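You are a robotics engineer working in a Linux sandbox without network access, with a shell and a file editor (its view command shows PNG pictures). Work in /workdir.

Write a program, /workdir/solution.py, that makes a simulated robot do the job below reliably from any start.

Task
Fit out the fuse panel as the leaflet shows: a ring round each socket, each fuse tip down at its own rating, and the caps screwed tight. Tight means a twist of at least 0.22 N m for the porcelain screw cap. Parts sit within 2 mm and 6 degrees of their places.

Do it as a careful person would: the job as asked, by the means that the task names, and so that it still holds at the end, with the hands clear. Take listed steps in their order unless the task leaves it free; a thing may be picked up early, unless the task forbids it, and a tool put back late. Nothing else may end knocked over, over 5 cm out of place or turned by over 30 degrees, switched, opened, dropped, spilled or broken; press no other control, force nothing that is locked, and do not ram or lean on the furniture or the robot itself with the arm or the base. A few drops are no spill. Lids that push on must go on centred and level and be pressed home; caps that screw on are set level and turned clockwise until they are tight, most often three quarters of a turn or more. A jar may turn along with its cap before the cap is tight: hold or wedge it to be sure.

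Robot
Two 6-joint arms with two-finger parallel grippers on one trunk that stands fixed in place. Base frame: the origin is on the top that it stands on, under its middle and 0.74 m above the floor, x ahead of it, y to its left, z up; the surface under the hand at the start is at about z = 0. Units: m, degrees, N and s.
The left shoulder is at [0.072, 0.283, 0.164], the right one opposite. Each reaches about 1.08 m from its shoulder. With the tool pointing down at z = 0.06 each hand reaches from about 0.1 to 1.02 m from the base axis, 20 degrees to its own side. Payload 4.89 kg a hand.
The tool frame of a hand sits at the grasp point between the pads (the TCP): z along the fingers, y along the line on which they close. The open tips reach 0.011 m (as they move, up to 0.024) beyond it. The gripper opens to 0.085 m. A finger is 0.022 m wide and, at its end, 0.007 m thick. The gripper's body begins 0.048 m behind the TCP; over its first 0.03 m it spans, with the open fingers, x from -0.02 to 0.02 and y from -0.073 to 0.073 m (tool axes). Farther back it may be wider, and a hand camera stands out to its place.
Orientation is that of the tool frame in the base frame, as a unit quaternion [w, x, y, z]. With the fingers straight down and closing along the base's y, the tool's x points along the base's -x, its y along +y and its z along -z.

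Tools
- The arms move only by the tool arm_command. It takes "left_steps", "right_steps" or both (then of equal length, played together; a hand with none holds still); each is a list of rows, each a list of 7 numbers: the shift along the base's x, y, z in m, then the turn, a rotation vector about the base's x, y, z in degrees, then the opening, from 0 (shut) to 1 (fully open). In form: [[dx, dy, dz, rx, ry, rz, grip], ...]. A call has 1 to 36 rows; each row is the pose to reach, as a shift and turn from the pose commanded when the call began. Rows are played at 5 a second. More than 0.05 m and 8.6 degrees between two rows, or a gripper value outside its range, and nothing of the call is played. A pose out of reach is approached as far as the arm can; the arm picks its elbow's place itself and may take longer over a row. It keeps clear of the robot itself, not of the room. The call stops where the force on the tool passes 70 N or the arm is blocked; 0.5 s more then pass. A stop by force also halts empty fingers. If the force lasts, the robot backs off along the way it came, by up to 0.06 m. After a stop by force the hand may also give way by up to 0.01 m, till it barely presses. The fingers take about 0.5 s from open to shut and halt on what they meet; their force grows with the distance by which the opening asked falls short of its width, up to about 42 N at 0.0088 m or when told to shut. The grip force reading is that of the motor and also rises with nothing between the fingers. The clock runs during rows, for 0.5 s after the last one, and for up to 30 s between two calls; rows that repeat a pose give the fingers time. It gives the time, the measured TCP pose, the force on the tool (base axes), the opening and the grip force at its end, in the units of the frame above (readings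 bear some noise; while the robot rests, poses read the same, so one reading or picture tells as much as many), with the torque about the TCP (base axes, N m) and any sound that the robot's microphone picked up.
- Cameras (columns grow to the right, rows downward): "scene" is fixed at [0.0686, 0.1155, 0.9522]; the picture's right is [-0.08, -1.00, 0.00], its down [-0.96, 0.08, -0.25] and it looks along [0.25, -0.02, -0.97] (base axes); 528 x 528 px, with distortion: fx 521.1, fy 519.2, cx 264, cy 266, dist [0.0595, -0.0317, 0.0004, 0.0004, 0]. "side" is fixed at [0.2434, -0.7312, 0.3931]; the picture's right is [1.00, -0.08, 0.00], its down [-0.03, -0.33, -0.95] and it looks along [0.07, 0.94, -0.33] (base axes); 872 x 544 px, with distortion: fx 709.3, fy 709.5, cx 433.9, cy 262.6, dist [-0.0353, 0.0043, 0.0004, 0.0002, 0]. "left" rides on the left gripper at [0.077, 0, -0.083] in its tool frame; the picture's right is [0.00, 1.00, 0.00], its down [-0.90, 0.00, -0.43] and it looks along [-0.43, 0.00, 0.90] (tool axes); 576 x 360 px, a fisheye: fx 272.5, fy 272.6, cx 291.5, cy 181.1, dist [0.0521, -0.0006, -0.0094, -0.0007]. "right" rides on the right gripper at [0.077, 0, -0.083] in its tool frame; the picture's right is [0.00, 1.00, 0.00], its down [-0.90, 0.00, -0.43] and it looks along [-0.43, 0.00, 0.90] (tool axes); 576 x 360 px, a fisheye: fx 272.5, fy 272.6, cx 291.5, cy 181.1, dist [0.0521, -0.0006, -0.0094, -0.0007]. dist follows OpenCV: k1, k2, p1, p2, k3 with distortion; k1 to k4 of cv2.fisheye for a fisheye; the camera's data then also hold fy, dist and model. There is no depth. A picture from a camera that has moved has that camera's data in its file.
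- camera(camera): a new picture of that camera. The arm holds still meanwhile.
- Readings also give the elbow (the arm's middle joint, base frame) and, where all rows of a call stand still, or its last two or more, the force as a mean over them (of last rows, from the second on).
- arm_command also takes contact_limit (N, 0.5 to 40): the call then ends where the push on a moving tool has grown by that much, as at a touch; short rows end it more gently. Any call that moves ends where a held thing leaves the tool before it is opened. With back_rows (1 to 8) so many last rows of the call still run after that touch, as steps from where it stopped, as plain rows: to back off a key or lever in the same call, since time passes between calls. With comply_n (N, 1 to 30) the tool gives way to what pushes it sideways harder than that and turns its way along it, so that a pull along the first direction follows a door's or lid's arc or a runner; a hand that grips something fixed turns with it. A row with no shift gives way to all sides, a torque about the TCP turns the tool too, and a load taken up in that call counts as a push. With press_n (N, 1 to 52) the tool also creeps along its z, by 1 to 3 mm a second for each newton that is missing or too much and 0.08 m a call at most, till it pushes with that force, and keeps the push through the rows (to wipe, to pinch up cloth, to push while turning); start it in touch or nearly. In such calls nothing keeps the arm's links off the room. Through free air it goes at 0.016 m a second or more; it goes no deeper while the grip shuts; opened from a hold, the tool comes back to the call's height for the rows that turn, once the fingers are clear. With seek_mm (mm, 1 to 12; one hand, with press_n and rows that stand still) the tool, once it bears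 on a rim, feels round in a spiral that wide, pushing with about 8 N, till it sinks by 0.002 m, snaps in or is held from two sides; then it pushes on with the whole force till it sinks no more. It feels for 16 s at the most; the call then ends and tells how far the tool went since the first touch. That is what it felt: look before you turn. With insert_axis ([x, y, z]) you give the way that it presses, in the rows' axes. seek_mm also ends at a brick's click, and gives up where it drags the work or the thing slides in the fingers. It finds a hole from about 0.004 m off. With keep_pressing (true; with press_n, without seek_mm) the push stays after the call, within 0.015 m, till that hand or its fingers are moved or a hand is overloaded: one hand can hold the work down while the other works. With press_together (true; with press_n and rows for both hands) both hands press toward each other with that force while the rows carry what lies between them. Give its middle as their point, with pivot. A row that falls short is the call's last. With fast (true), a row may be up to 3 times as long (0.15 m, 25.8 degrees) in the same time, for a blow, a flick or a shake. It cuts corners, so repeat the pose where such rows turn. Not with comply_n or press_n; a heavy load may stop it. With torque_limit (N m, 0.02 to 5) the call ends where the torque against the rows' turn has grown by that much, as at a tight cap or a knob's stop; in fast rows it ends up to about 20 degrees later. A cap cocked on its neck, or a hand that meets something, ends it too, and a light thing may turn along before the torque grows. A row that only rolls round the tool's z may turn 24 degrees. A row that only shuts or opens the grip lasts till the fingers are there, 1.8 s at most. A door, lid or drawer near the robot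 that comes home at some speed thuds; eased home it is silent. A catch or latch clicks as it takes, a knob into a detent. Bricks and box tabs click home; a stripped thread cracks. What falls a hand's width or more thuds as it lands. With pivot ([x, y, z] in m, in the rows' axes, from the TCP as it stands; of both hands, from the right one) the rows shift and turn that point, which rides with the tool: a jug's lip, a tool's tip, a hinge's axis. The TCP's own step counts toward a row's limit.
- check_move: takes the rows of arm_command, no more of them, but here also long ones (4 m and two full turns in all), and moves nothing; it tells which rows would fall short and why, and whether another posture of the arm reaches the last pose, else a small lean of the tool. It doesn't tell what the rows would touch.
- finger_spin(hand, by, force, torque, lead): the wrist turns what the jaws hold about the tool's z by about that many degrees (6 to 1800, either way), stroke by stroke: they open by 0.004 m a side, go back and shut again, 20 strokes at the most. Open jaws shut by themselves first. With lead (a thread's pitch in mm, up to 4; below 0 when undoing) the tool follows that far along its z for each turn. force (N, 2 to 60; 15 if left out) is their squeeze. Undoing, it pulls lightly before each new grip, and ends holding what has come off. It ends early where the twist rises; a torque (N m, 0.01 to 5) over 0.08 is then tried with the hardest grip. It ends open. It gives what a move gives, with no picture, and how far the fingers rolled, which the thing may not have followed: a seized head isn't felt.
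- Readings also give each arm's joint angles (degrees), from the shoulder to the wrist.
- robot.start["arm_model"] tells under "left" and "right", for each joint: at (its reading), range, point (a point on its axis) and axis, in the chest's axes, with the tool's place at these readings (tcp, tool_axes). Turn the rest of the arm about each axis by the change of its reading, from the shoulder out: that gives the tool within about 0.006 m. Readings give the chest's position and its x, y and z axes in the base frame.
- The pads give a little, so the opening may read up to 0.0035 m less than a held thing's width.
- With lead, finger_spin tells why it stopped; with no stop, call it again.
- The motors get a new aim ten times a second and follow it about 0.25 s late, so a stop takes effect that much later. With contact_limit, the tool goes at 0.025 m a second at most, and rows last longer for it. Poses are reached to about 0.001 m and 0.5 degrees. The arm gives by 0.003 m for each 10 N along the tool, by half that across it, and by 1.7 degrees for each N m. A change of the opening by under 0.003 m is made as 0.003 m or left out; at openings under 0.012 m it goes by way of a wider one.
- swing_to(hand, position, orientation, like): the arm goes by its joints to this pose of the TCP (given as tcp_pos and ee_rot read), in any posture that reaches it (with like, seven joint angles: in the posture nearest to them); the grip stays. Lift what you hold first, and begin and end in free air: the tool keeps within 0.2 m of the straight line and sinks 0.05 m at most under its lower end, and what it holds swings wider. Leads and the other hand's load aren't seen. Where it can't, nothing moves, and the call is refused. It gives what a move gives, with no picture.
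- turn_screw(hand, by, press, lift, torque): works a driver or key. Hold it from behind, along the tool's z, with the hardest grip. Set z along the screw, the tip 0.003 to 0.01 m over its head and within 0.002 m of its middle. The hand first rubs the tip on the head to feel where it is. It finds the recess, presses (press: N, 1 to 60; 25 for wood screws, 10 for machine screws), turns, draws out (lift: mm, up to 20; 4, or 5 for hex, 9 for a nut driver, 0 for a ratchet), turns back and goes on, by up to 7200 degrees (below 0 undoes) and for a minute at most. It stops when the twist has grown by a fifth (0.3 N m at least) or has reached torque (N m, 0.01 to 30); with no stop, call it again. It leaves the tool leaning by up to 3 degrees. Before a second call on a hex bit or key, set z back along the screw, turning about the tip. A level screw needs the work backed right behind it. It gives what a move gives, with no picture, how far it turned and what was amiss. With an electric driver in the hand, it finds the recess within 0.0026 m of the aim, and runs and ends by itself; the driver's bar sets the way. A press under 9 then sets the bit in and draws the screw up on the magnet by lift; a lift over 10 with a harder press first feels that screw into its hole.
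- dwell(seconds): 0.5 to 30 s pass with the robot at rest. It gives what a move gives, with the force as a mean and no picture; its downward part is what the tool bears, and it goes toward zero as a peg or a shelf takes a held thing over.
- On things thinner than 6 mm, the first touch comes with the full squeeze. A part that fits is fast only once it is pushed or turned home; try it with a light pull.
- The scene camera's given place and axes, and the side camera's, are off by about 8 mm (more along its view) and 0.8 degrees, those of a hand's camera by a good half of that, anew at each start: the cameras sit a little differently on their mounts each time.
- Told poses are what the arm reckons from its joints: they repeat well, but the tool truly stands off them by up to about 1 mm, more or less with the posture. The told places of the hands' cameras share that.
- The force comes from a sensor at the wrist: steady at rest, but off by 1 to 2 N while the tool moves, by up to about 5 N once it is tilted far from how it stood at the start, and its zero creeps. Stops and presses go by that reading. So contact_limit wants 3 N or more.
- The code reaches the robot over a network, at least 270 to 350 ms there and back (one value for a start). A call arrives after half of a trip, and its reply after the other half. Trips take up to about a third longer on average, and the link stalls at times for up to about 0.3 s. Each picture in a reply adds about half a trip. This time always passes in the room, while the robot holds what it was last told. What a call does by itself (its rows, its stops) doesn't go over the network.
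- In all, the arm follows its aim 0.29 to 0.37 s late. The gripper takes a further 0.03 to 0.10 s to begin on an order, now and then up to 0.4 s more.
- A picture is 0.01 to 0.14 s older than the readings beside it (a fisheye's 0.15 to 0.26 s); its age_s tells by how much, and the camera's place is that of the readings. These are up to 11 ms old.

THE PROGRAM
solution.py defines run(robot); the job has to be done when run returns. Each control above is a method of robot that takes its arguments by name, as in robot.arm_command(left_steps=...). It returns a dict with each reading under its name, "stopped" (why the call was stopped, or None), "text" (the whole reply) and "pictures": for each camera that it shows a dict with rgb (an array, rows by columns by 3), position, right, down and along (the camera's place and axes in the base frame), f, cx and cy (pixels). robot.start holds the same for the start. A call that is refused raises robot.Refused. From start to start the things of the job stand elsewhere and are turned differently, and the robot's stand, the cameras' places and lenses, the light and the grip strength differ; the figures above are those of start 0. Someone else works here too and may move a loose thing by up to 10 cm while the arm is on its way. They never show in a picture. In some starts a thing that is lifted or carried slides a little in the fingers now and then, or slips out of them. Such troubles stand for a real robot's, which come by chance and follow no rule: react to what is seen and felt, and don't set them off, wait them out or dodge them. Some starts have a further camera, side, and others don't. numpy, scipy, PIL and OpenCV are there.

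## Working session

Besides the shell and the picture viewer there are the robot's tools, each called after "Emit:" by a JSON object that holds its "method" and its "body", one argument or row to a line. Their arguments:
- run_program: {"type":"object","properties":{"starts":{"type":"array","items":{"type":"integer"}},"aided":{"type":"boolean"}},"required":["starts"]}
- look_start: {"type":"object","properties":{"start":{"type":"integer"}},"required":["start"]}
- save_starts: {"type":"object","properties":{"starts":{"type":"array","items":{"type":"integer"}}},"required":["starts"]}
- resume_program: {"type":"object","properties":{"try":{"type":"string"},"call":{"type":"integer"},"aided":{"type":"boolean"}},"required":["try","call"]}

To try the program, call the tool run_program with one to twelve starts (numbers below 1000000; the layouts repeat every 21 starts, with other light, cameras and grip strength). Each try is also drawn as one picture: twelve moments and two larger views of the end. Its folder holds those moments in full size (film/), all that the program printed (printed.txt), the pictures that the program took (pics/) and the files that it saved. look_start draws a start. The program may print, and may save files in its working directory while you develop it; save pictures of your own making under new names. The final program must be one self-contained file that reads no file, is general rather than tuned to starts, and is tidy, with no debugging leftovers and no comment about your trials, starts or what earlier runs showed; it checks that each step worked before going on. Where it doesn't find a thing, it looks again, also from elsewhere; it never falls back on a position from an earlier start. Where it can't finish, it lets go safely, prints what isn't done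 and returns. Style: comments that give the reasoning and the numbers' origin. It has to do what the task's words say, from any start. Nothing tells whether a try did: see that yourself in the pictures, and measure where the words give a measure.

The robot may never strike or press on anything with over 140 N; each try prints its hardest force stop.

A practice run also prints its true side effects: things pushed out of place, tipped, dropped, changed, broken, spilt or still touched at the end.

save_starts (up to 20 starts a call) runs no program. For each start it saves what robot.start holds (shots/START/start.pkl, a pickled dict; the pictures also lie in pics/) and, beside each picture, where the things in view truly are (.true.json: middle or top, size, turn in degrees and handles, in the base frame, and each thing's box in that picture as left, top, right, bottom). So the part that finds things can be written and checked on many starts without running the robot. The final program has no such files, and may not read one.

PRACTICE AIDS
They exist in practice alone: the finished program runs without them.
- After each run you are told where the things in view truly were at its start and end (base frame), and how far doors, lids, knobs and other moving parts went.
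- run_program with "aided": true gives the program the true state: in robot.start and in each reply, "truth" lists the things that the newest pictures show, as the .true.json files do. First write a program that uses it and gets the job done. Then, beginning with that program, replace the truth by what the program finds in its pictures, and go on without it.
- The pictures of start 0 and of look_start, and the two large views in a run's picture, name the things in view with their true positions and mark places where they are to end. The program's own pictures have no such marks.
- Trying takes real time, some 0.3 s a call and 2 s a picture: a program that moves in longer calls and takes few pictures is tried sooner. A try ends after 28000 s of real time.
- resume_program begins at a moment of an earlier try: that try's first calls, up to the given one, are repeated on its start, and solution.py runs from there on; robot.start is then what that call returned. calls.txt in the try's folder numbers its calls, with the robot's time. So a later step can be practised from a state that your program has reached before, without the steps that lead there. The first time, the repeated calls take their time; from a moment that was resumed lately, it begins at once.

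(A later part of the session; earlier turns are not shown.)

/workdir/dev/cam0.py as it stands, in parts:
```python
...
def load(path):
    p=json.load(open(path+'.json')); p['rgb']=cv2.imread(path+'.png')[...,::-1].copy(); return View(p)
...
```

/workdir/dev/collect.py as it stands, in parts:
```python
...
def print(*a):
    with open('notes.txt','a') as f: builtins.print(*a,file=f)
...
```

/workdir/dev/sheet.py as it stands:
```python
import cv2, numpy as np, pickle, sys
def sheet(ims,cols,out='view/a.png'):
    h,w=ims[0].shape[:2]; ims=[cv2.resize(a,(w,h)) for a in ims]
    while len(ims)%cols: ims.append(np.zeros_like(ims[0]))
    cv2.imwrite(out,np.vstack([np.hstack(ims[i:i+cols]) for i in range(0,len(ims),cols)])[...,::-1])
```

```bash
cd /workdir; for s in 46 49 60 47; do echo "== $s"; grep -E -B1 -A1 '!!' runs/011_start$s/notes.txt | grep -v "^{\|^--" | cut -c1-130 | head -14; done; grep "ring grip" runs/011_start47/notes.txt runs/011_start60/notes.txt; grep -h "down" runs/01*/notes.txt | awk '{ if ($0 !~ /XXX/) print}' | sed 's/   down //' | awk -F'[][]' '{n=split($2,a," "); z=a[3]; if (z>1.5||z<-1.5) c++; t++} END {print c,t}'; python3 - <<'E'
import sys; sys.path.insert(0,'dev')
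from sheet import *
ims=[]
for s,tags in ((46,('missed','grip porcelain screw')),(49,('missed','grip')),(60,('pre porcelain ring','grip porcelain ring'))):
    L=pickle.load(open(f'runs/011_start{s}/log.pkl','rb'))
    if s==49:
        k=[i for i,e in enumerate(L) if e['tag']=='missed'][0]; sel=L[k-2:k+1]
    elif s==46:
        k=[i for i,e in enumerate(L) if e['tag']=='missed'][0]; sel=L[k-3:k]
    else: sel=[e for e in L if e['tag'].startswith(tags)][:3]
    for e in sel:
        a=e['pic']['rgb'].copy(); cv2.putText(a,f"{s} {e['tag']}",(3,15),0,.5,(255,0,255),1); ims.append(a[:,70:506])
sheet(ims,3)
E
```

```text
== 46
   done ([0.21, -0.001, 0.041], 0) 153.8
!! MOVED porcelain screw cap [ 0.24  -0.241  0.025] {'name': 'porcelain screw cap', 'centre': [0.269, -0.245, 0.025], 'size': [0.0
porcelain screw cap grip 0.0 20.0 [ 0.2702 -0.2454  0.0702] [0.27, -0.245, 0.025]
!! MISSED
porcelain screw cap grip 0.0 23.9 [ 0.2686 -0.2458  0.0715] [0.271, -0.245, 0.026]
!! MISSED
porcelain screw cap grip 0.0 19.9 [ 0.308  -0.2273  0.0703] [0.309, -0.228, 0.025]
!! MISSED
porcelain screw cap grip 0.0 20.3 [ 0.309  -0.2279  0.0702] [0.309, -0.228, 0.025]
!! MISSED
porcelain screw cap grip 0.0 19.8 [ 0.3099 -0.2284  0.0703] [0.309, -0.228, 0.025]
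!! MISSED
== 49
porcelain ring grip 0.0 30.4 [0.145  0.2599 0.0441] [0.12, 0.277, 0.01]
!! MISSED
== 60
   done ([0.326, 0.057, 0.042], 0) 53.8
!! MOVED porcelain ring [0.311 0.266 0.014] {'name': 'porcelain ring', 'centre': [0.313, 0.269, 0.014], 'size': [0.048, 0.048, 0.0
porcelain ring grip 0.048 43.7 [0.3131 0.2685 0.0311] [0.313, 0.269, 0.014]
   done ([0.261, -0.085, 0.042], 0) 95.5
!! MOVED ten amp fuse [0.311 0.194 0.029] {'name': 'ten amp fuse', 'centre': [0.311, 0.197, 0.029], 'size': [0.021, 0.021, 0.05], 
ten amp fuse grip 0.0211 43.8 [0.3116 0.1972 0.0593] [0.311, 0.197, 0.029]
   done ([0.293, -0.014, 0.041], 0) 134.3
!! MOVED twenty-five amp fuse [0.241 0.194 0.029] {'name': 'twenty-five amp fuse', 'centre': [0.241, 0.198, 0.029], 'size': [0.021
twenty-five amp fuse grip 0.0211 43.8 [0.2412 0.1975 0.0594] [0.241, 0.198, 0.029]
== 47
runs/011_start47/notes.txt:porcelain ring grip 0.0472 21.6 [0.1742 0.2656 0.0325] [0.173, 0.266, 0.01]
runs/011_start47/notes.txt:porcelain ring grip 0.0479 22.2 [0.311  0.2662 0.0316] [0.31, 0.265, 0.014]
runs/011_start47/notes.txt:porcelain ring grip 0.0479 21.9 [0.3808 0.2659 0.0313] [0.38, 0.266, 0.014]
runs/011_start60/notes.txt:porcelain ring grip 0.0473 43.2 [0.2161 0.3393 0.0315] [0.216, 0.339, 0.01]
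runs/011_start60/notes.txt:porcelain ring grip 0.048 43.7 [0.3131 0.2685 0.0311] [0.313, 0.269, 0.014]
runs/011_start60/notes.txt:porcelain ring grip 0.048 43.9 [0.3808 0.2653 0.0312] [0.381, 0.268, 0.014]
23 160
```

View /workdir/view/a.png

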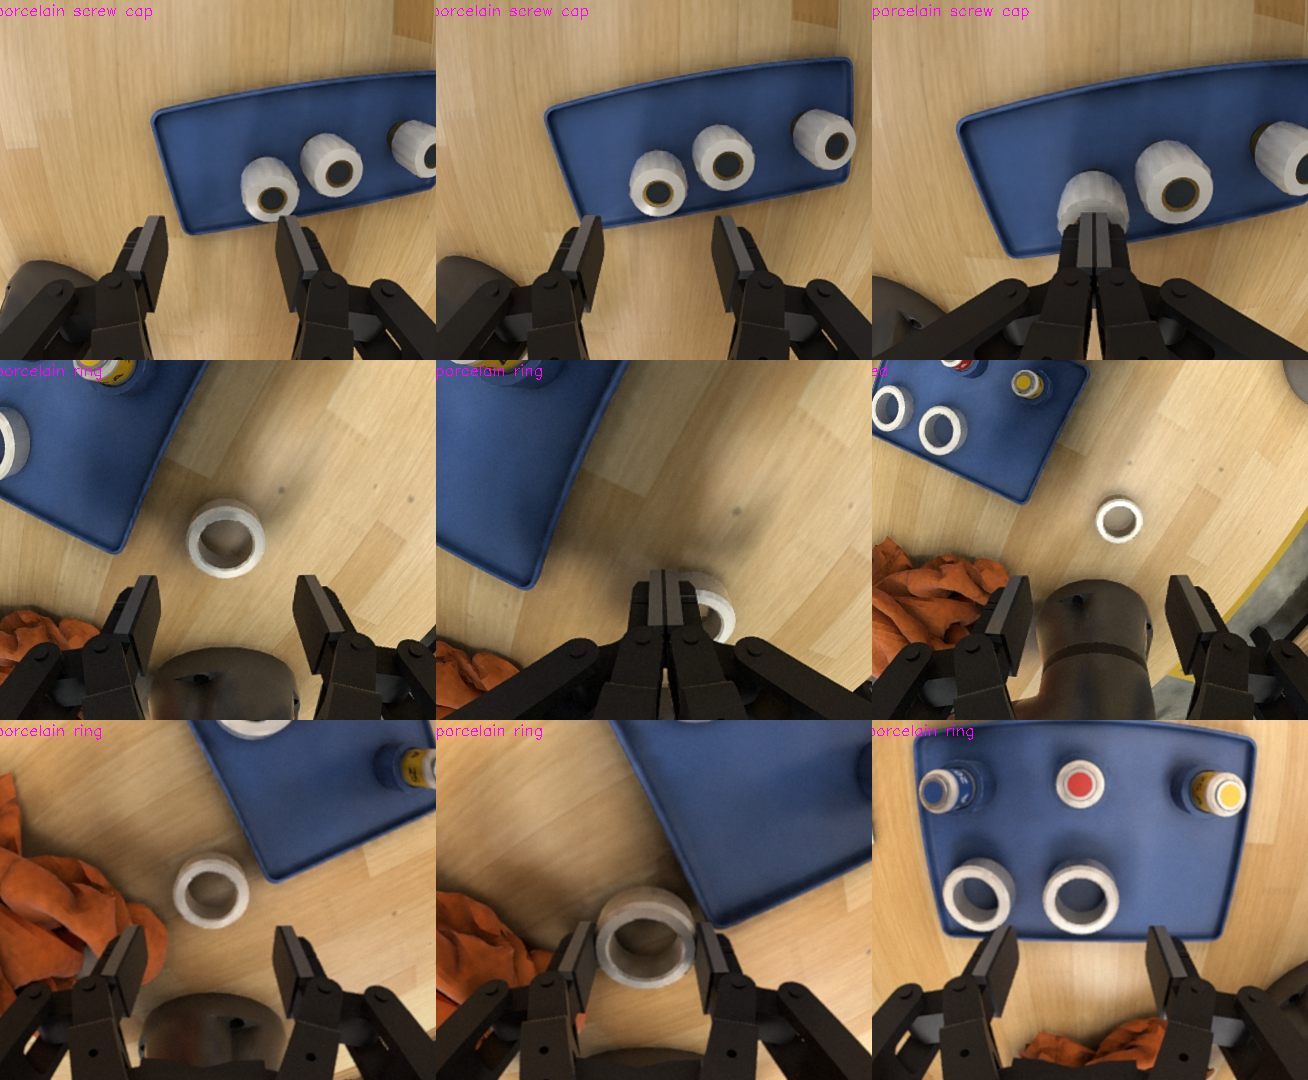

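```bash
cd /workdir && ls && ls dev runs shots | head -100 && cat dev/collect.py
```

```text
dev
pics
runs
shots
solution.py
start0
view
dev:
cam0.py
collect.py
lib0.py
sheet.py

runs:
003_start4
004_start0
005_start20
006_start20
007_start20
008_start20
009_start20
010_start1
010_start10
010_start13
010_start15
010_start2
010_start8
011_start45
011_start46
011_start47
011_start48
011_start49
011_start51
011_start53
011_start54
011_start56
011_start58
011_start59
011_start60

shots:
0
1
10
11
12
13
14
15
16
17
18
19
2
20
21
22
23
24
25
26
27
28
29
3
30
31
32
33
34
35
36
37
38
39
4
5
6
7
8
9
import numpy as np, pickle, time
from scipy.spatial.transform import Rotation as Rot
DOWN=np.diag([-1.,1.,-1.])
def Rq(q): return Rot.from_quat([q[1],q[2],q[3],q[0]]).as_matrix()
def toolR(yaw,pitch=0): return Rot.from_euler('ZY',[yaw,pitch],degrees=True).as_matrix()@DOWN
def fk(model,q,chest=(0,0,0.164)):
    p=np.array(model['tcp'],float); R=np.array(model['tool_axes'],float).T
    for k in range(6,-1,-1):
        a=np.array(model['axis'][k],float)
        if not a.any(): continue
        T=Rot.from_rotvec(a/np.linalg.norm(a)*np.radians(q[k]-model['at'][k])).as_matrix(); o=np.array(model['point'][k])
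        p=o+T@(p-o); R=T@R
    return p+chest,R
def quat(R):
    x,y,z,w=Rot.from_matrix(R).as_quat(); return [float(w),float(x),float(y),float(z)]
LOG=[]
import builtins
def print(*a):
    with open('notes.txt','a') as f: builtins.print(*a,file=f)
class Hand:
    def __init__(s,robot,side):
        s.r=robot; s.side=side; s.s=1 if side=='left' else -1; s.take(robot.start); s.sync(); s.grip=1.; s.base=np.array([.06,.42*s.s]); s.parked=False
    def take(s,r):
        s.last=r; g=lambda k:r[s.side+'_'+k]
        s.pos=np.array(g('tcp_pos')); s.R=Rq(g('ee_rot')); s.q=g('joint angles'); s.F=np.array(g('ft_force')); s.M=np.array(g('moment')); s.gap=g('finger_gap'); s.stopped=r['stopped']
        y=s.R[:,1]; yaw=np.degrees(np.arctan2(-y[0],y[1])); rough=s.s*(s.q[6]-s.q[0]); s.yaw=rough+(yaw-rough+180)%360-180
        h=np.array([np.cos(np.radians(yaw)),np.sin(np.radians(yaw)),0]); s.pitch=np.degrees(np.arctan2(-s.R[:,2]@h,-s.R[2,2]))
        extra=[k+': '+str(r[k]) for k in r if not k.startswith(('left','right','chest','time','stopped','text','truth','pictures','arm_model'))]
        if extra or (s.stopped and 'as much as was asked' not in s.stopped and 'torque grew' not in s.stopped): print('!!',r['time'],s.stopped,extra,s.pos,s.gap)
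    def sync(s): s.ap=s.pos.copy(); s.aR=s.R.copy()
    def heading(s,p):
        d=np.array(p[:2])-s.base; return np.degrees(np.arctan2(d[1],d[0])+s.s*np.arcsin(min(1,.134/np.hypot(*d))))
    def cmd(s,rows,**kw):
        s.take(s.r.arm_command(**{s.side+'_steps':[[float(v) for v in r] for r in rows]},**kw)); s.grip=rows[-1][6]
        s.ap=s.ap+rows[-1][:3]; s.aR=Rot.from_rotvec(rows[-1][3:6],degrees=True).as_matrix()@s.aR
        if s.stopped or 'press_n' in kw or np.linalg.norm(s.ap-s.pos)>.002: s.sync()
        else:
            s.ap+=.3*(s.pos-s.ap); s.aR=Rot.from_rotvec(.3*Rot.from_matrix(s.R@s.aR.T).as_rotvec()).as_matrix()@s.aR
    def rows(s,way,g=None,step=.045):
        g=s.grip if g is None else g
        a=np.array([*s.ap,s.yaw,s.pitch]); out=[]; prev=np.zeros(3)
        for w in way:
            b=np.array([*w,0][:5],float); d=b-a
            n=int(max(1,np.ceil(np.linalg.norm(d[:3])/step),np.ceil(np.hypot(d[3],d[4])/7.8)))
            for k in range(1,n+1):
                c=a+d*k/n; rv=Rot.from_matrix(toolR(c[3],c[4])@s.aR.T).as_rotvec(degrees=True); L=np.linalg.norm(rv)
                if L>90: rv=min(rv,rv*(1-360/L),key=lambda v:np.linalg.norm(v-prev))
                prev=rv; out.append([*(c[:3]-s.ap),*rv,g])
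            a=b
        return out
    def go(s,*way,g=None,step=.045,**kw):
        rows=s.rows(way,g,step)
        if len(rows)>36:
            if len(way)>1:
                for w in way: s.go(w,g=g,step=step,**kw)
            else:
                a=np.array([*s.pos,s.yaw,s.pitch]); b=np.array([*way[0],0][:5]); s.go((a+b)/2,g=g,step=step,**kw); s.go(b,g=g,step=step,**kw)
            return
        s.cmd(rows,**kw)
    def fine(s,w):
        e=[np.round((s.pos-w[:3])*1000,1)]
        for k in range(2):
            if np.linalg.norm(s.pos[:2]-w[:2])<.0003: break
            s.go(w); e.append(np.round((s.pos-w[:3])*1000,1))
        print('   fine',*e)
    def can(s,*way):
        return 'every row' in s.r.check_move(**{s.side+'_steps':[[float(v) for v in r] for r in s.rows(way,step=9)][:36]})['text']
    def jaws(s,g): s.cmd([[0,0,0,0,0,0,g]])
    def swing(s,q):
        p,R=fk(s.r.start['arm_model'][s.side],q)
        s.take(s.r.swing_to(hand=s.side,position=[float(v) for v in p],orientation=quat(R),like=[float(v) for v in q])); s.sync()
    PARK=([-5,-15,0,90,75,90,0],[-60,-10,0,65,55,90,0],[-100,-5,0,50,45,90,0],[-145,0,0,45,45,90,0])
    def park(s):
        for q in s.PARK: s.swing(q)
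    def unpark(s):
        for q in s.PARK[-2::-1]: s.swing(q)
    def look(s,tag):
        r=s.r.camera(camera=s.side); LOG.append(dict(tag=tag,side=s.side,pic=r['pictures'][s.side],truth=r.get('truth'),pos=s.pos.copy(),R=s.R.copy(),gap=s.gap,time=s.last['time']))
        for t in r.get('truth',[]):
            if t['name'] in T or 'ring' in t['name'] or 'cap' in t['name']: pass
        return r.get('truth',[])
T={}
def named(truth,name): return [t for t in truth if t['name']==name]
def near(truth,name,p):
    c=named(truth,name); return min(c,key=lambda t:np.linalg.norm(np.array(t['centre'])-p)) if c else None
NAMES=['ten amp fuse','twenty amp fuse','twenty-five amp fuse']
class Job:
    def __init__(s,robot):
        s.r=robot; s.L=Hand(robot,'left'); s.R=Hand(robot,'right'); s.pan=named(robot.start['truth'],'fuse panel')[0]; s.T0=robot.start['truth']
    def sock(s,i):
        a=np.radians(s.pan['yaw']); return np.array(s.pan['centre'][:2])+(i-1)*.078*np.array([np.cos(a),np.sin(a)])
    def seepanel(s,tr):
        p=named(tr,'fuse panel')
        if p:
            if np.linalg.norm(np.array(p[0]['centre'])-s.pan['centre'])>.002: print('!! PANEL MOVED',s.pan,p[0],s.h.last['time'])
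            s.pan=p[0]
    def begin(s,h):
        s.h=h; y=-h.s
        h.go([.33,h.pos[1],max(h.pos[2],.3),0]); h.go([.26,0,.24,0]); s.seepanel(h.look('survey'))
        S=s.sock(1); m=h.heading(S)
        for d,z in ((-110,.13),(0,.11),(110,.13)) if h.s<0 else ((110,.13),(0,.11),(-110,.13)):
            h.go([*S,z,m+d]); s.seepanel(h.look('calib'))
        h.go([*S,.2,m]); h.go([.26,.2*y,.24,30*y]); s.T0=h.look('survey')
    def pickyaw(s,p,want):
        m=s.h.heading(p); return min((want+180*k for k in range(-3,4)),key=lambda a:abs(a-m*.6))
    def fetch(s,name,t,dz,gap,want,carry):
        h=s.h
        for attempt in range(3):
            c=np.array(t['centre']); z=c[2]+dz; yaw=s.pickyaw(c,want); pitch=0
            ob=np.array([.06,-.42*h.s])-c[:2]
            if np.hypot(*ob)<.2: yaw=np.degrees(np.arctan2(ob[1],ob[0])); pitch=-6 if np.hypot(*ob)<.15 else 0
            up=-toolR(yaw,pitch)[:,2]; G=np.array([*c[:2],z]); A=G+up*.06
            h.go([*h.pos[:2],max(h.pos[2],.12),h.yaw,h.pitch],[*(G+up*(.12-z)),yaw,pitch],[*A,yaw,pitch],g=gap/.085)
            t2=near(h.look('pre '+name),name,c)
            if t2 is None or np.linalg.norm(np.array(t2['centre'])-c)>.003:
                print('!! MOVED',name,c,t2,h.last['time'])
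                if t2 is None or t2['tilt']>10: return None
                t=t2; continue
            h.go([*G,yaw,pitch],step=.02,contact_limit=8)
            h.jaws(0); tr=h.look('grip '+name); t2=near(tr,name,c); print(name,'grip',h.gap,h.last[h.side+'_finger_force'],h.pos,t2 and t2['centre'])
            if h.gap<gap-.02:
                print('!! MISSED'); h.jaws(gap/.085); h.go([*G[:2],.2,yaw]); t=near(h.look('missed'),name,c); print(t)
                if t is None: return None
                continue
            return G+up*(carry-z),yaw,pitch,h.R.T@(np.array(t2['centre'] if t2 else c)-h.pos)
    def bring(s,name,t,dz,gap,want,carry,i,zc,yaw2=None):
        h=s.h
        for attempt in range(3):
            f=s.fetch(name,t,dz,gap,want,carry)
            if f is None: return False
            U,yaw,pitch,off=f
            S=s.sock(i); y2=s.pickyaw(S,s.pan['yaw']) if yaw2 is None else h.heading(S)+yaw2
            h.go([*U,yaw,pitch],[*S,carry,y2,pitch])
            tr=h.look('over '+name); s.seepanel(tr); t2=near(tr,name,h.pos)
            o2=h.R.T@(np.array(t2['centre'])-h.pos) if t2 else np.ones(3)
            if np.linalg.norm(o2-off)>.003 or abs(t2['tilt'])>2: print('!! SLID',name,np.round(off*1000,1),np.round(o2*1000,1),t2 and (t2['centre'],t2['tilt']),h.gap,h.last['time'])
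            if np.linalg.norm(o2)>.06 or h.gap<gap-.02:
                s.r.dwell(seconds=2); h.go([*h.pos[:2],.2,h.yaw],g=1); t=near(h.look('dropped '+name),name,h.pos-[0,0,.2]); print('!! DROPPED',t)
                if t is None or 10<t['tilt']<170: return False
                continue
            if np.linalg.norm(o2-off)<.003: o2=np.array([off[0]*0,0,off[2]]) if pitch==0 else off
            R=toolR(y2,pitch); P=np.array([*s.sock(i),zc])-R@o2
            w=np.array([*(P+[0,0,.028]),y2,pitch]); h.go(w); print('   fine',np.round((h.pos-w[:3])*1000,1))
            h.go([*(P-[0,0,.004]),y2,pitch],step=.005,contact_limit=4)
            t3=near(h.look('down '+name),name,h.pos); print('   down',np.round((h.pos-P)*1000,1),h.F,bool(h.stopped),t3 and (t3['centre'],t3['tilt']))
            return True
    def leave(s,name,gap):
        h=s.h; h.jaws(gap/.085); h.go([*h.pos[:2],.125,h.yaw,h.pitch]); tr=h.look('done '+name); s.seepanel(tr); t=near(tr,name,h.pos-[0,0,.08]); print('   done',t and (t['centre'],t['tilt']),h.last['time'])
    def screw(s,i):
        h=s.h; z0=h.pos[2]; tot=0
        for stroke in range(7):
            S=s.sock(i); lo=h.heading(S)-160; y0=h.yaw
            n=int((h.yaw-lo)/20); fast=min(n,int((1020-tot)/20))
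            if fast>0: h.cmd([[0,0,0,0,0,-20*j,0] for j in range(1,fast+1)],press_n=5,torque_limit=.2)
            hit=h.stopped
            while not hit and h.yaw-lo>10:
                n=min(36,int((h.yaw-lo)/4)); h.cmd([[0,0,0,0,0,-4*j,0] for j in range(1,n+1)],press_n=4,torque_limit=.12); hit=h.stopped
            tot+=y0-h.yaw; print('   stroke',round(tot),round((z0-h.pos[2])*1000,1),h.F,h.M,bool(hit))
            if hit:
                out=[]
                for k in range(14):
                    h.cmd([[0,0,0,0,0,-1.5,0]]+[[0,0,0,0,0,-3,0]]*3); out.append(float(h.M[2]))
                    if h.M[2]>.4: break
                print('   tight',out,round((z0-h.pos[2])*1000,1))
                if h.M[2]>.3: return
            back=h.heading(S)+160-h.yaw; n=int(np.ceil(back/23)); d=[*(S-h.pos[:2]),0]
            h.cmd([[0,0,0,0,0,0,.55]]+[[0,0,0,0,0,back*j/n,.55] for j in range(1,n+1)]+[[0,0,0,0,0,back,0]])
    def run(s):
        s.L.park(); s.begin(s.R)
        rings=sorted(named(s.T0,'porcelain ring'),key=lambda t:t['centre'][0])
        for i,t in enumerate(rings):
            if s.bring('porcelain ring',t,.017,.060,90,.125,i,.042): s.leave('porcelain ring',.058)
        for i,n in enumerate(NAMES):
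            if s.bring(n,named(s.T0,n)[0],.030,.040,90,.145,i,.048): s.leave(n,.034)
        s.R.go([.33,-.1,.3,0]); s.R.park(); s.L.unpark(); s.begin(s.L)
        for i,t in enumerate(named(s.T0,'porcelain screw cap')):
            if s.bring('porcelain screw cap',t,.02,.05,90,.145,i,.072,155): h=s.h; h.cmd([[0,0,0,0,0,-20*j,0] for j in range(1,7)],press_n=5,torque_limit=.2); s.leave('porcelain screw cap',.047)
def run(robot):
    t=time.time()
    try: Job(robot).run()
    finally:
        pickle.dump(LOG,open('log.pkl','wb')); print(('.'*79+'\n')*0,'wall',t,time.time()-t)
```

```bash
cd /workdir && cat dev/cam0.py dev/sheet.py dev/lib0.py
```

```text
import numpy as np, cv2, json
from scipy.spatial.transform import Rotation as Rot
from scipy.optimize import least_squares
from scipy import ndimage as ndi
class View:
    def __init__(s,p):
        s.rgb=p['rgb']; s.pos=np.array(p['position'],float)
        A=np.array([p['right'],p['down'],p['along']],float).T
        U,_,V=np.linalg.svd(A); s.R=U@V; s.pos0=s.pos.copy(); s.R0=s.R.copy()
        s.f=np.array([p['f'],p.get('fy',p['f'])]); s.c=np.array([p['cx'],p['cy']]); s.d=np.array(p.get('dist',[0]*5),float); s.fish=p.get('model')=='fisheye'
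    def corr(s,m):
        s.pos=s.pos0+s.R0@m[:3]; s.R=s.R0@Rot.from_rotvec(m[3:6]).as_matrix(); return s
    def project(s,P):
        q=(np.asarray(P)-s.pos)@s.R
        if s.fish:
            r=np.hypot(q[...,0],q[...,1])+1e-12; t=np.arctan2(r,q[...,2]); t2=t*t; k=s.d
            u=q[...,:2]*(t*(1+t2*(k[0]+t2*(k[1]+t2*(k[2]+t2*k[3]))))/r)[...,None]
        else:
            x=q[...,0]/q[...,2]; y=q[...,1]/q[...,2]; r2=x*x+y*y; k=s.d
            g=1+r2*(k[0]+r2*(k[1]+r2*k[4]))
            u=np.stack([x*g+2*k[2]*x*y+k[3]*(r2+2*x*x),y*g+k[2]*(r2+2*y*y)+2*k[3]*x*y],-1)
        return u*s.f+s.c
    def plane(s,c,half,res):
        g=np.arange(-half,half+res/2,res); X,Y=np.meshgrid(g,g)
        P=np.stack([c[0]+X,c[1]+Y,np.full_like(X,c[2])],-1); uv=s.project(P).astype(np.float32)
        return cv2.remap(s.rgb,uv[...,0],uv[...,1],cv2.INTER_CUBIC)
def load(path):
    p=json.load(open(path+'.json')); p['rgb']=cv2.imread(path+'.png')[...,::-1].copy(); return View(p)
def grid(im,half,res,step=0.005):
    im=im.copy(); n=im.shape[0]
    for k in np.arange(-20,21):
        u=int(round((half+k*step)/res))
        if 0<=u<n:
            cv2.line(im,(u,0),(u,12 if k%2==0 else 6),(0,255,0),1); cv2.line(im,(0,u),(12 if k%2==0 else 6,u),(0,255,0),1)
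    cv2.drawMarker(im,(n//2,n//2),(0,255,0),0,10,1)
    return im
import cv2, numpy as np, pickle, sys
def sheet(ims,cols,out='view/a.png'):
    h,w=ims[0].shape[:2]; ims=[cv2.resize(a,(w,h)) for a in ims]
    while len(ims)%cols: ims.append(np.zeros_like(ims[0]))
    cv2.imwrite(out,np.vstack([np.hstack(ims[i:i+cols]) for i in range(0,len(ims),cols)])[...,::-1])
import numpy as np, pickle, time, os
from scipy.spatial.transform import Rotation as Rot
DOWN=np.diag([-1.,1.,-1.])
def Rq(q): return Rot.from_quat([q[1],q[2],q[3],q[0]]).as_matrix()
def toolR(yaw,pitch=0): return Rot.from_euler('z',yaw,degrees=True).as_matrix()@Rot.from_euler('y',pitch,degrees=True).as_matrix()@DOWN
class B:
    def __init__(s,robot):
        s.r=robot; s.last=robot.start; s.grip={h:min(1,robot.start[h+'_finger_gap']/0.085) for h in('left','right')}; s.log=[]
    def pose(s,h): return np.array(s.last[h+'_tcp_pos']),Rq(s.last[h+'_ee_rot'])
    def rows(s,h,p,R,g=None,step=0.045,turn=8):
        p0,R0=s.pose(h); d=np.array(p)-p0; rv=Rot.from_matrix(R@R0.T).as_rotvec(degrees=True)
        n=int(max(1,np.ceil(np.linalg.norm(d)/step),np.ceil(np.linalg.norm(rv)/turn)))
        g=s.grip[h] if g is None else g
        return [[*map(float,d*k/n),*map(float,rv*k/n),float(g)] for k in range(1,n+1)]
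    def cmd(s,h,rows,**kw):
        t=time.time()
        s.last=s.r.arm_command(**{h+'_steps':rows},**kw); s.grip[h]=rows[-1][6]
        s.dt=time.time()-t
        return s.last
    def move(s,h,p,R,g=None,step=0.045,**kw):
        r=s.cmd(h,s.rows(h,p,R,g,step),**kw)
        q,Q=s.pose(h)
        print(h,'->',np.round(p,4),'err',np.round((q-p)*1000,1),np.round(Rot.from_matrix(Q@R.T).as_rotvec(degrees=True),2),'F',r[h+'_ft_force'],'M',r[h+'_moment'],'gap',r[h+'_finger_gap'],r[h+'_finger_force'],r['stopped'],list(r.get('pictures',{})),'t',r['time'],round(s.dt,1))
        return r
    def shot(s,c,tag=''):
        r=s.r.camera(camera=c); s.log.append((tag,c,r,dict(s.last,pictures=None))); return r
    def save(s,name='log.pkl'):
        pickle.dump(s.log,open(name,'wb'))
def fk(model,q,chest=(0,0,0.164)):
    p=np.array(model['tcp'],float); R=np.array(model['tool_axes'],float).T
    for k in range(6,-1,-1):
        a=np.array(model['axis'][k],float)
        if not a.any(): continue
        T=Rot.from_rotvec(a/np.linalg.norm(a)*np.radians(q[k]-model['at'][k])).as_matrix(); o=np.array(model['point'][k])
        p=o+T@(p-o); R=T@R
    return p+chest,R
def quat(R):
    x,y,z,w=Rot.from_matrix(R).as_quat(); return [float(w),float(x),float(y),float(z)]
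def park(b):
    m=b.r.start['arm_model']['left']
    q1=b.last['left_joint angles'][0]
    for q in ([q1,-15,0,90,75,90,0],[-60,-10,0,65,55,90,0],[-100,-5,0,50,45,90,0],[-145,0,0,45,45,90,0]):
        p,R=fk(m,q)
        try:
            b.last=b.r.swing_to(hand='left',position=[float(v) for v in p],orientation=quat(R),like=[float(v) for v in q])
            print('park',np.round(p,3),b.last['left_tcp_pos'],b.last['left_joint angles'],b.last['stopped'],b.last['time'])
        except b.r.Refused as e: print('refused',e)
```

```bash
cd /workdir && cat > dev/ds.py <<'E'
import pickle,glob,numpy as np,sys
sys.path.insert(0,'/workdir/dev'); sys.path.insert(0,'/workdir')
from sheet import sheet
RUNS=sorted(glob.glob('/workdir/runs/009_*/log.pkl')+glob.glob('/workdir/runs/010_*/log.pkl')+glob.glob('/workdir/runs/011_*/log.pkl'))
def logs(sel=None):
    for f in RUNS:
        n=int(f.split('start')[1].split('/')[0])
        if sel is None or n in sel: yield n,pickle.load(open(f,'rb'))
E
python -c "
import sys; sys.path.insert(0,'dev')
from ds import *
for n,L in logs([45]):
    for i,e in enumerate(L): print(i,e['tag'],e['side'],np.round(e['pos'],3),round(e['gap'],4))
    print(L[0]['truth'])
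    sheet([e['pic']['rgb'] for e in L[:9]],3)
"
```

```text
0 survey right [ 0.26 -0.    0.24] 0.0851
1 calib right [0.284 0.045 0.13 ] 0.0851
2 calib right [0.284 0.045 0.11 ] 0.0851
3 calib right [0.284 0.045 0.13 ] 0.0851
4 survey right [0.26  0.201 0.24 ] 0.0851
5 pre porcelain ring right [0.185 0.329 0.087] 0.0598
6 grip porcelain ring right [0.185 0.328 0.027] 0.0476
7 over porcelain ring right [0.362 0.04  0.125] 0.0476
8 down porcelain ring right [0.362 0.04  0.08 ] 0.0476
9 done porcelain ring right [0.362 0.04  0.125] 0.0584
10 pre porcelain ring right [0.311 0.266 0.091] 0.0612
11 grip porcelain ring right [0.312 0.266 0.032] 0.0479
12 over porcelain ring right [0.284 0.044 0.124] 0.0479
13 down porcelain ring right [0.284 0.045 0.06 ] 0.0479
14 done porcelain ring right [0.284 0.045 0.125] 0.0577
15 pre porcelain ring right [0.381 0.266 0.091] 0.0609
16 grip porcelain ring right [0.381 0.266 0.031] 0.0479
17 over porcelain ring right [0.207 0.051 0.125] 0.0479
18 down porcelain ring right [0.206 0.05  0.059] 0.0479
19 done porcelain ring right [0.206 0.05  0.125] 0.0577
20 pre ten amp fuse right [0.311 0.194 0.119] 0.0395
21 grip ten amp fuse right [0.311 0.194 0.059] 0.0213
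22 over ten amp fuse right [0.362 0.04  0.145] 0.0213
23 down ten amp fuse right [0.362 0.039 0.077] 0.0213
24 done ten amp fuse right [0.362 0.039 0.126] 0.0339
25 pre twenty amp fuse right [0.381 0.194 0.119] 0.0395
26 grip twenty amp fuse right [0.381 0.194 0.059] 0.0213
27 over twenty amp fuse right [0.284 0.045 0.145] 0.0213
28 down twenty amp fuse right [0.284 0.045 0.078] 0.0213
29 done twenty amp fuse right [0.284 0.045 0.125] 0.0336
30 pre twenty-five amp fuse right [0.241 0.194 0.119] 0.0395
31 grip twenty-five amp fuse right [0.241 0.194 0.059] 0.0213
32 over twenty-five amp fuse right [0.206 0.05  0.145] 0.0213
33 down twenty-five amp fuse right [0.206 0.051 0.078] 0.0213
34 done twenty-five amp fuse right [0.206 0.05  0.125] 0.0336
35 survey left [0.26 0.   0.24] 0.0851
36 calib left [0.285 0.045 0.131] 0.0851
37 calib left [0.285 0.045 0.11 ] 0.0851
38 calib left [0.284 0.045 0.13 ] 0.0851
39 survey left [ 0.26 -0.2   0.24] 0.0851
40 pre porcelain screw cap left [ 0.245 -0.181  0.105] 0.0504
41 grip porcelain screw cap left [ 0.245 -0.181  0.046] 0.0347
42 over porcelain screw cap left [0.362 0.04  0.145] 0.0347
43 down porcelain screw cap left [0.361 0.038 0.092] 0.0347
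44 done porcelain screw cap left [0.362 0.04  0.123] 0.0476
45 pre porcelain screw cap left [ 0.315 -0.19   0.105] 0.0504
46 grip porcelain screw cap left [ 0.315 -0.19   0.046] 0.0347
47 over porcelain screw cap left [0.284 0.045 0.145] 0.0347
48 down porcelain screw cap left [0.284 0.045 0.092] 0.0347
49 done porcelain screw cap left [0.284 0.045 0.124] 0.0476
50 pre porcelain screw cap left [ 0.384 -0.196  0.104] 0.0504
51 grip porcelain screw cap left [ 0.384 -0.197  0.045] 0.0347
52 over porcelain screw cap left [0.206 0.05  0.144] 0.0347
53 down porcelain screw cap left [0.206 0.05  0.092] 0.0347
54 done porcelain screw cap left [0.206 0.051 0.124] 0.0476
[{'name': 'fuse panel', 'centre': [0.284, 0.045, 0.027], 'size': [0.25, 0.12, 0.054], 'yaw': 176.0, 'tilt': 0, 'foot_top_z': [0.0, 0.054]}, {'name': 'porcelain ring', 'centre': [0.185, 0.329, 0.01], 'size': [0.048, 0.048, 0.02], 'yaw': 17.0, 'tilt': 0, 'foot_top_z': [0.0, 0.02]}, {'name': 'ten amp fuse', 'centre': [0.311, 0.194, 0.029], 'size': [0.021, 0.021, 0.05], 'yaw': -90.0, 'tilt': 0, 'foot_top_z': [0.004, 0.054]}, {'name': 'porcelain ring', 'centre': [0.311, 0.266, 0.014], 'size': [0.048, 0.048, 0.02], 'yaw': -90.0, 'tilt': 0, 'foot_top_z': [0.004, 0.024]}, {'name': 'twenty amp fuse', 'centre': [0.381, 0.194, 0.029], 'size': [0.021, 0.021, 0.05], 'yaw': -90.0, 'tilt': 0, 'foot_top_z': [0.004, 0.054]}, {'name': 'porcelain ring', 'centre': [0.381, 0.266, 0.014], 'size': [0.048, 0.048, 0.02], 'yaw': -90.0, 'tilt': 0, 'foot_top_z': [0.004, 0.024]}, {'name': 'twenty-five amp fuse', 'centre': [0.241, 0.194, 0.029], 'size': [0.021, 0.021, 0.05], 'yaw': -90.0, 'tilt': 0, 'foot_top_z': [0.004, 0.054]}, {'name': 'porcelain screw cap', 'centre': [0.245, -0.181, 0.025], 'size': [0.035, 0.035, 0.042], 'yaw': 83.0, 'tilt':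 0, 'foot_top_z': [0.004, 0.046]}, {'name': 'porcelain screw cap', 'centre': [0.315, -0.189, 0.025], 'size': [0.035, 0.035, 0.042], 'yaw': 83.0, 'tilt': 0, 'foot_top_z': [0.004, 0.046]}, {'name': 'porcelain screw cap', 'centre': [0.384, -0.197, 0.025], 'size': [0.035, 0.035, 0.042], 'yaw': 83.0, 'tilt': 0, 'foot_top_z': [0.004, 0.046]}, {'name': 'fuse cap tray', 'centre': [0.315, -0.189, 0.006], 'size': [0.1, 0.22, 0.011], 'yaw': -97.0, 'tilt': 0, 'foot_top_z': [0.0, 0.011]}, {'name': 'fuse panel leaflet', 'centre': [0.552, 0.008, 0.133], 'size': [0.42, 0.193, 0.265], 'yaw': -93.0, 'tilt': 0, 'foot_top_z': [0.0, 0.265]}, {'name': 'fuse tray', 'centre': [0.311, 0.23, 0.014], 'size': [0.15, 0.22, 0.028], 'yaw': -90.0, 'tilt': 0, 'foot_top_z': [0.0, 0.028]}]
```

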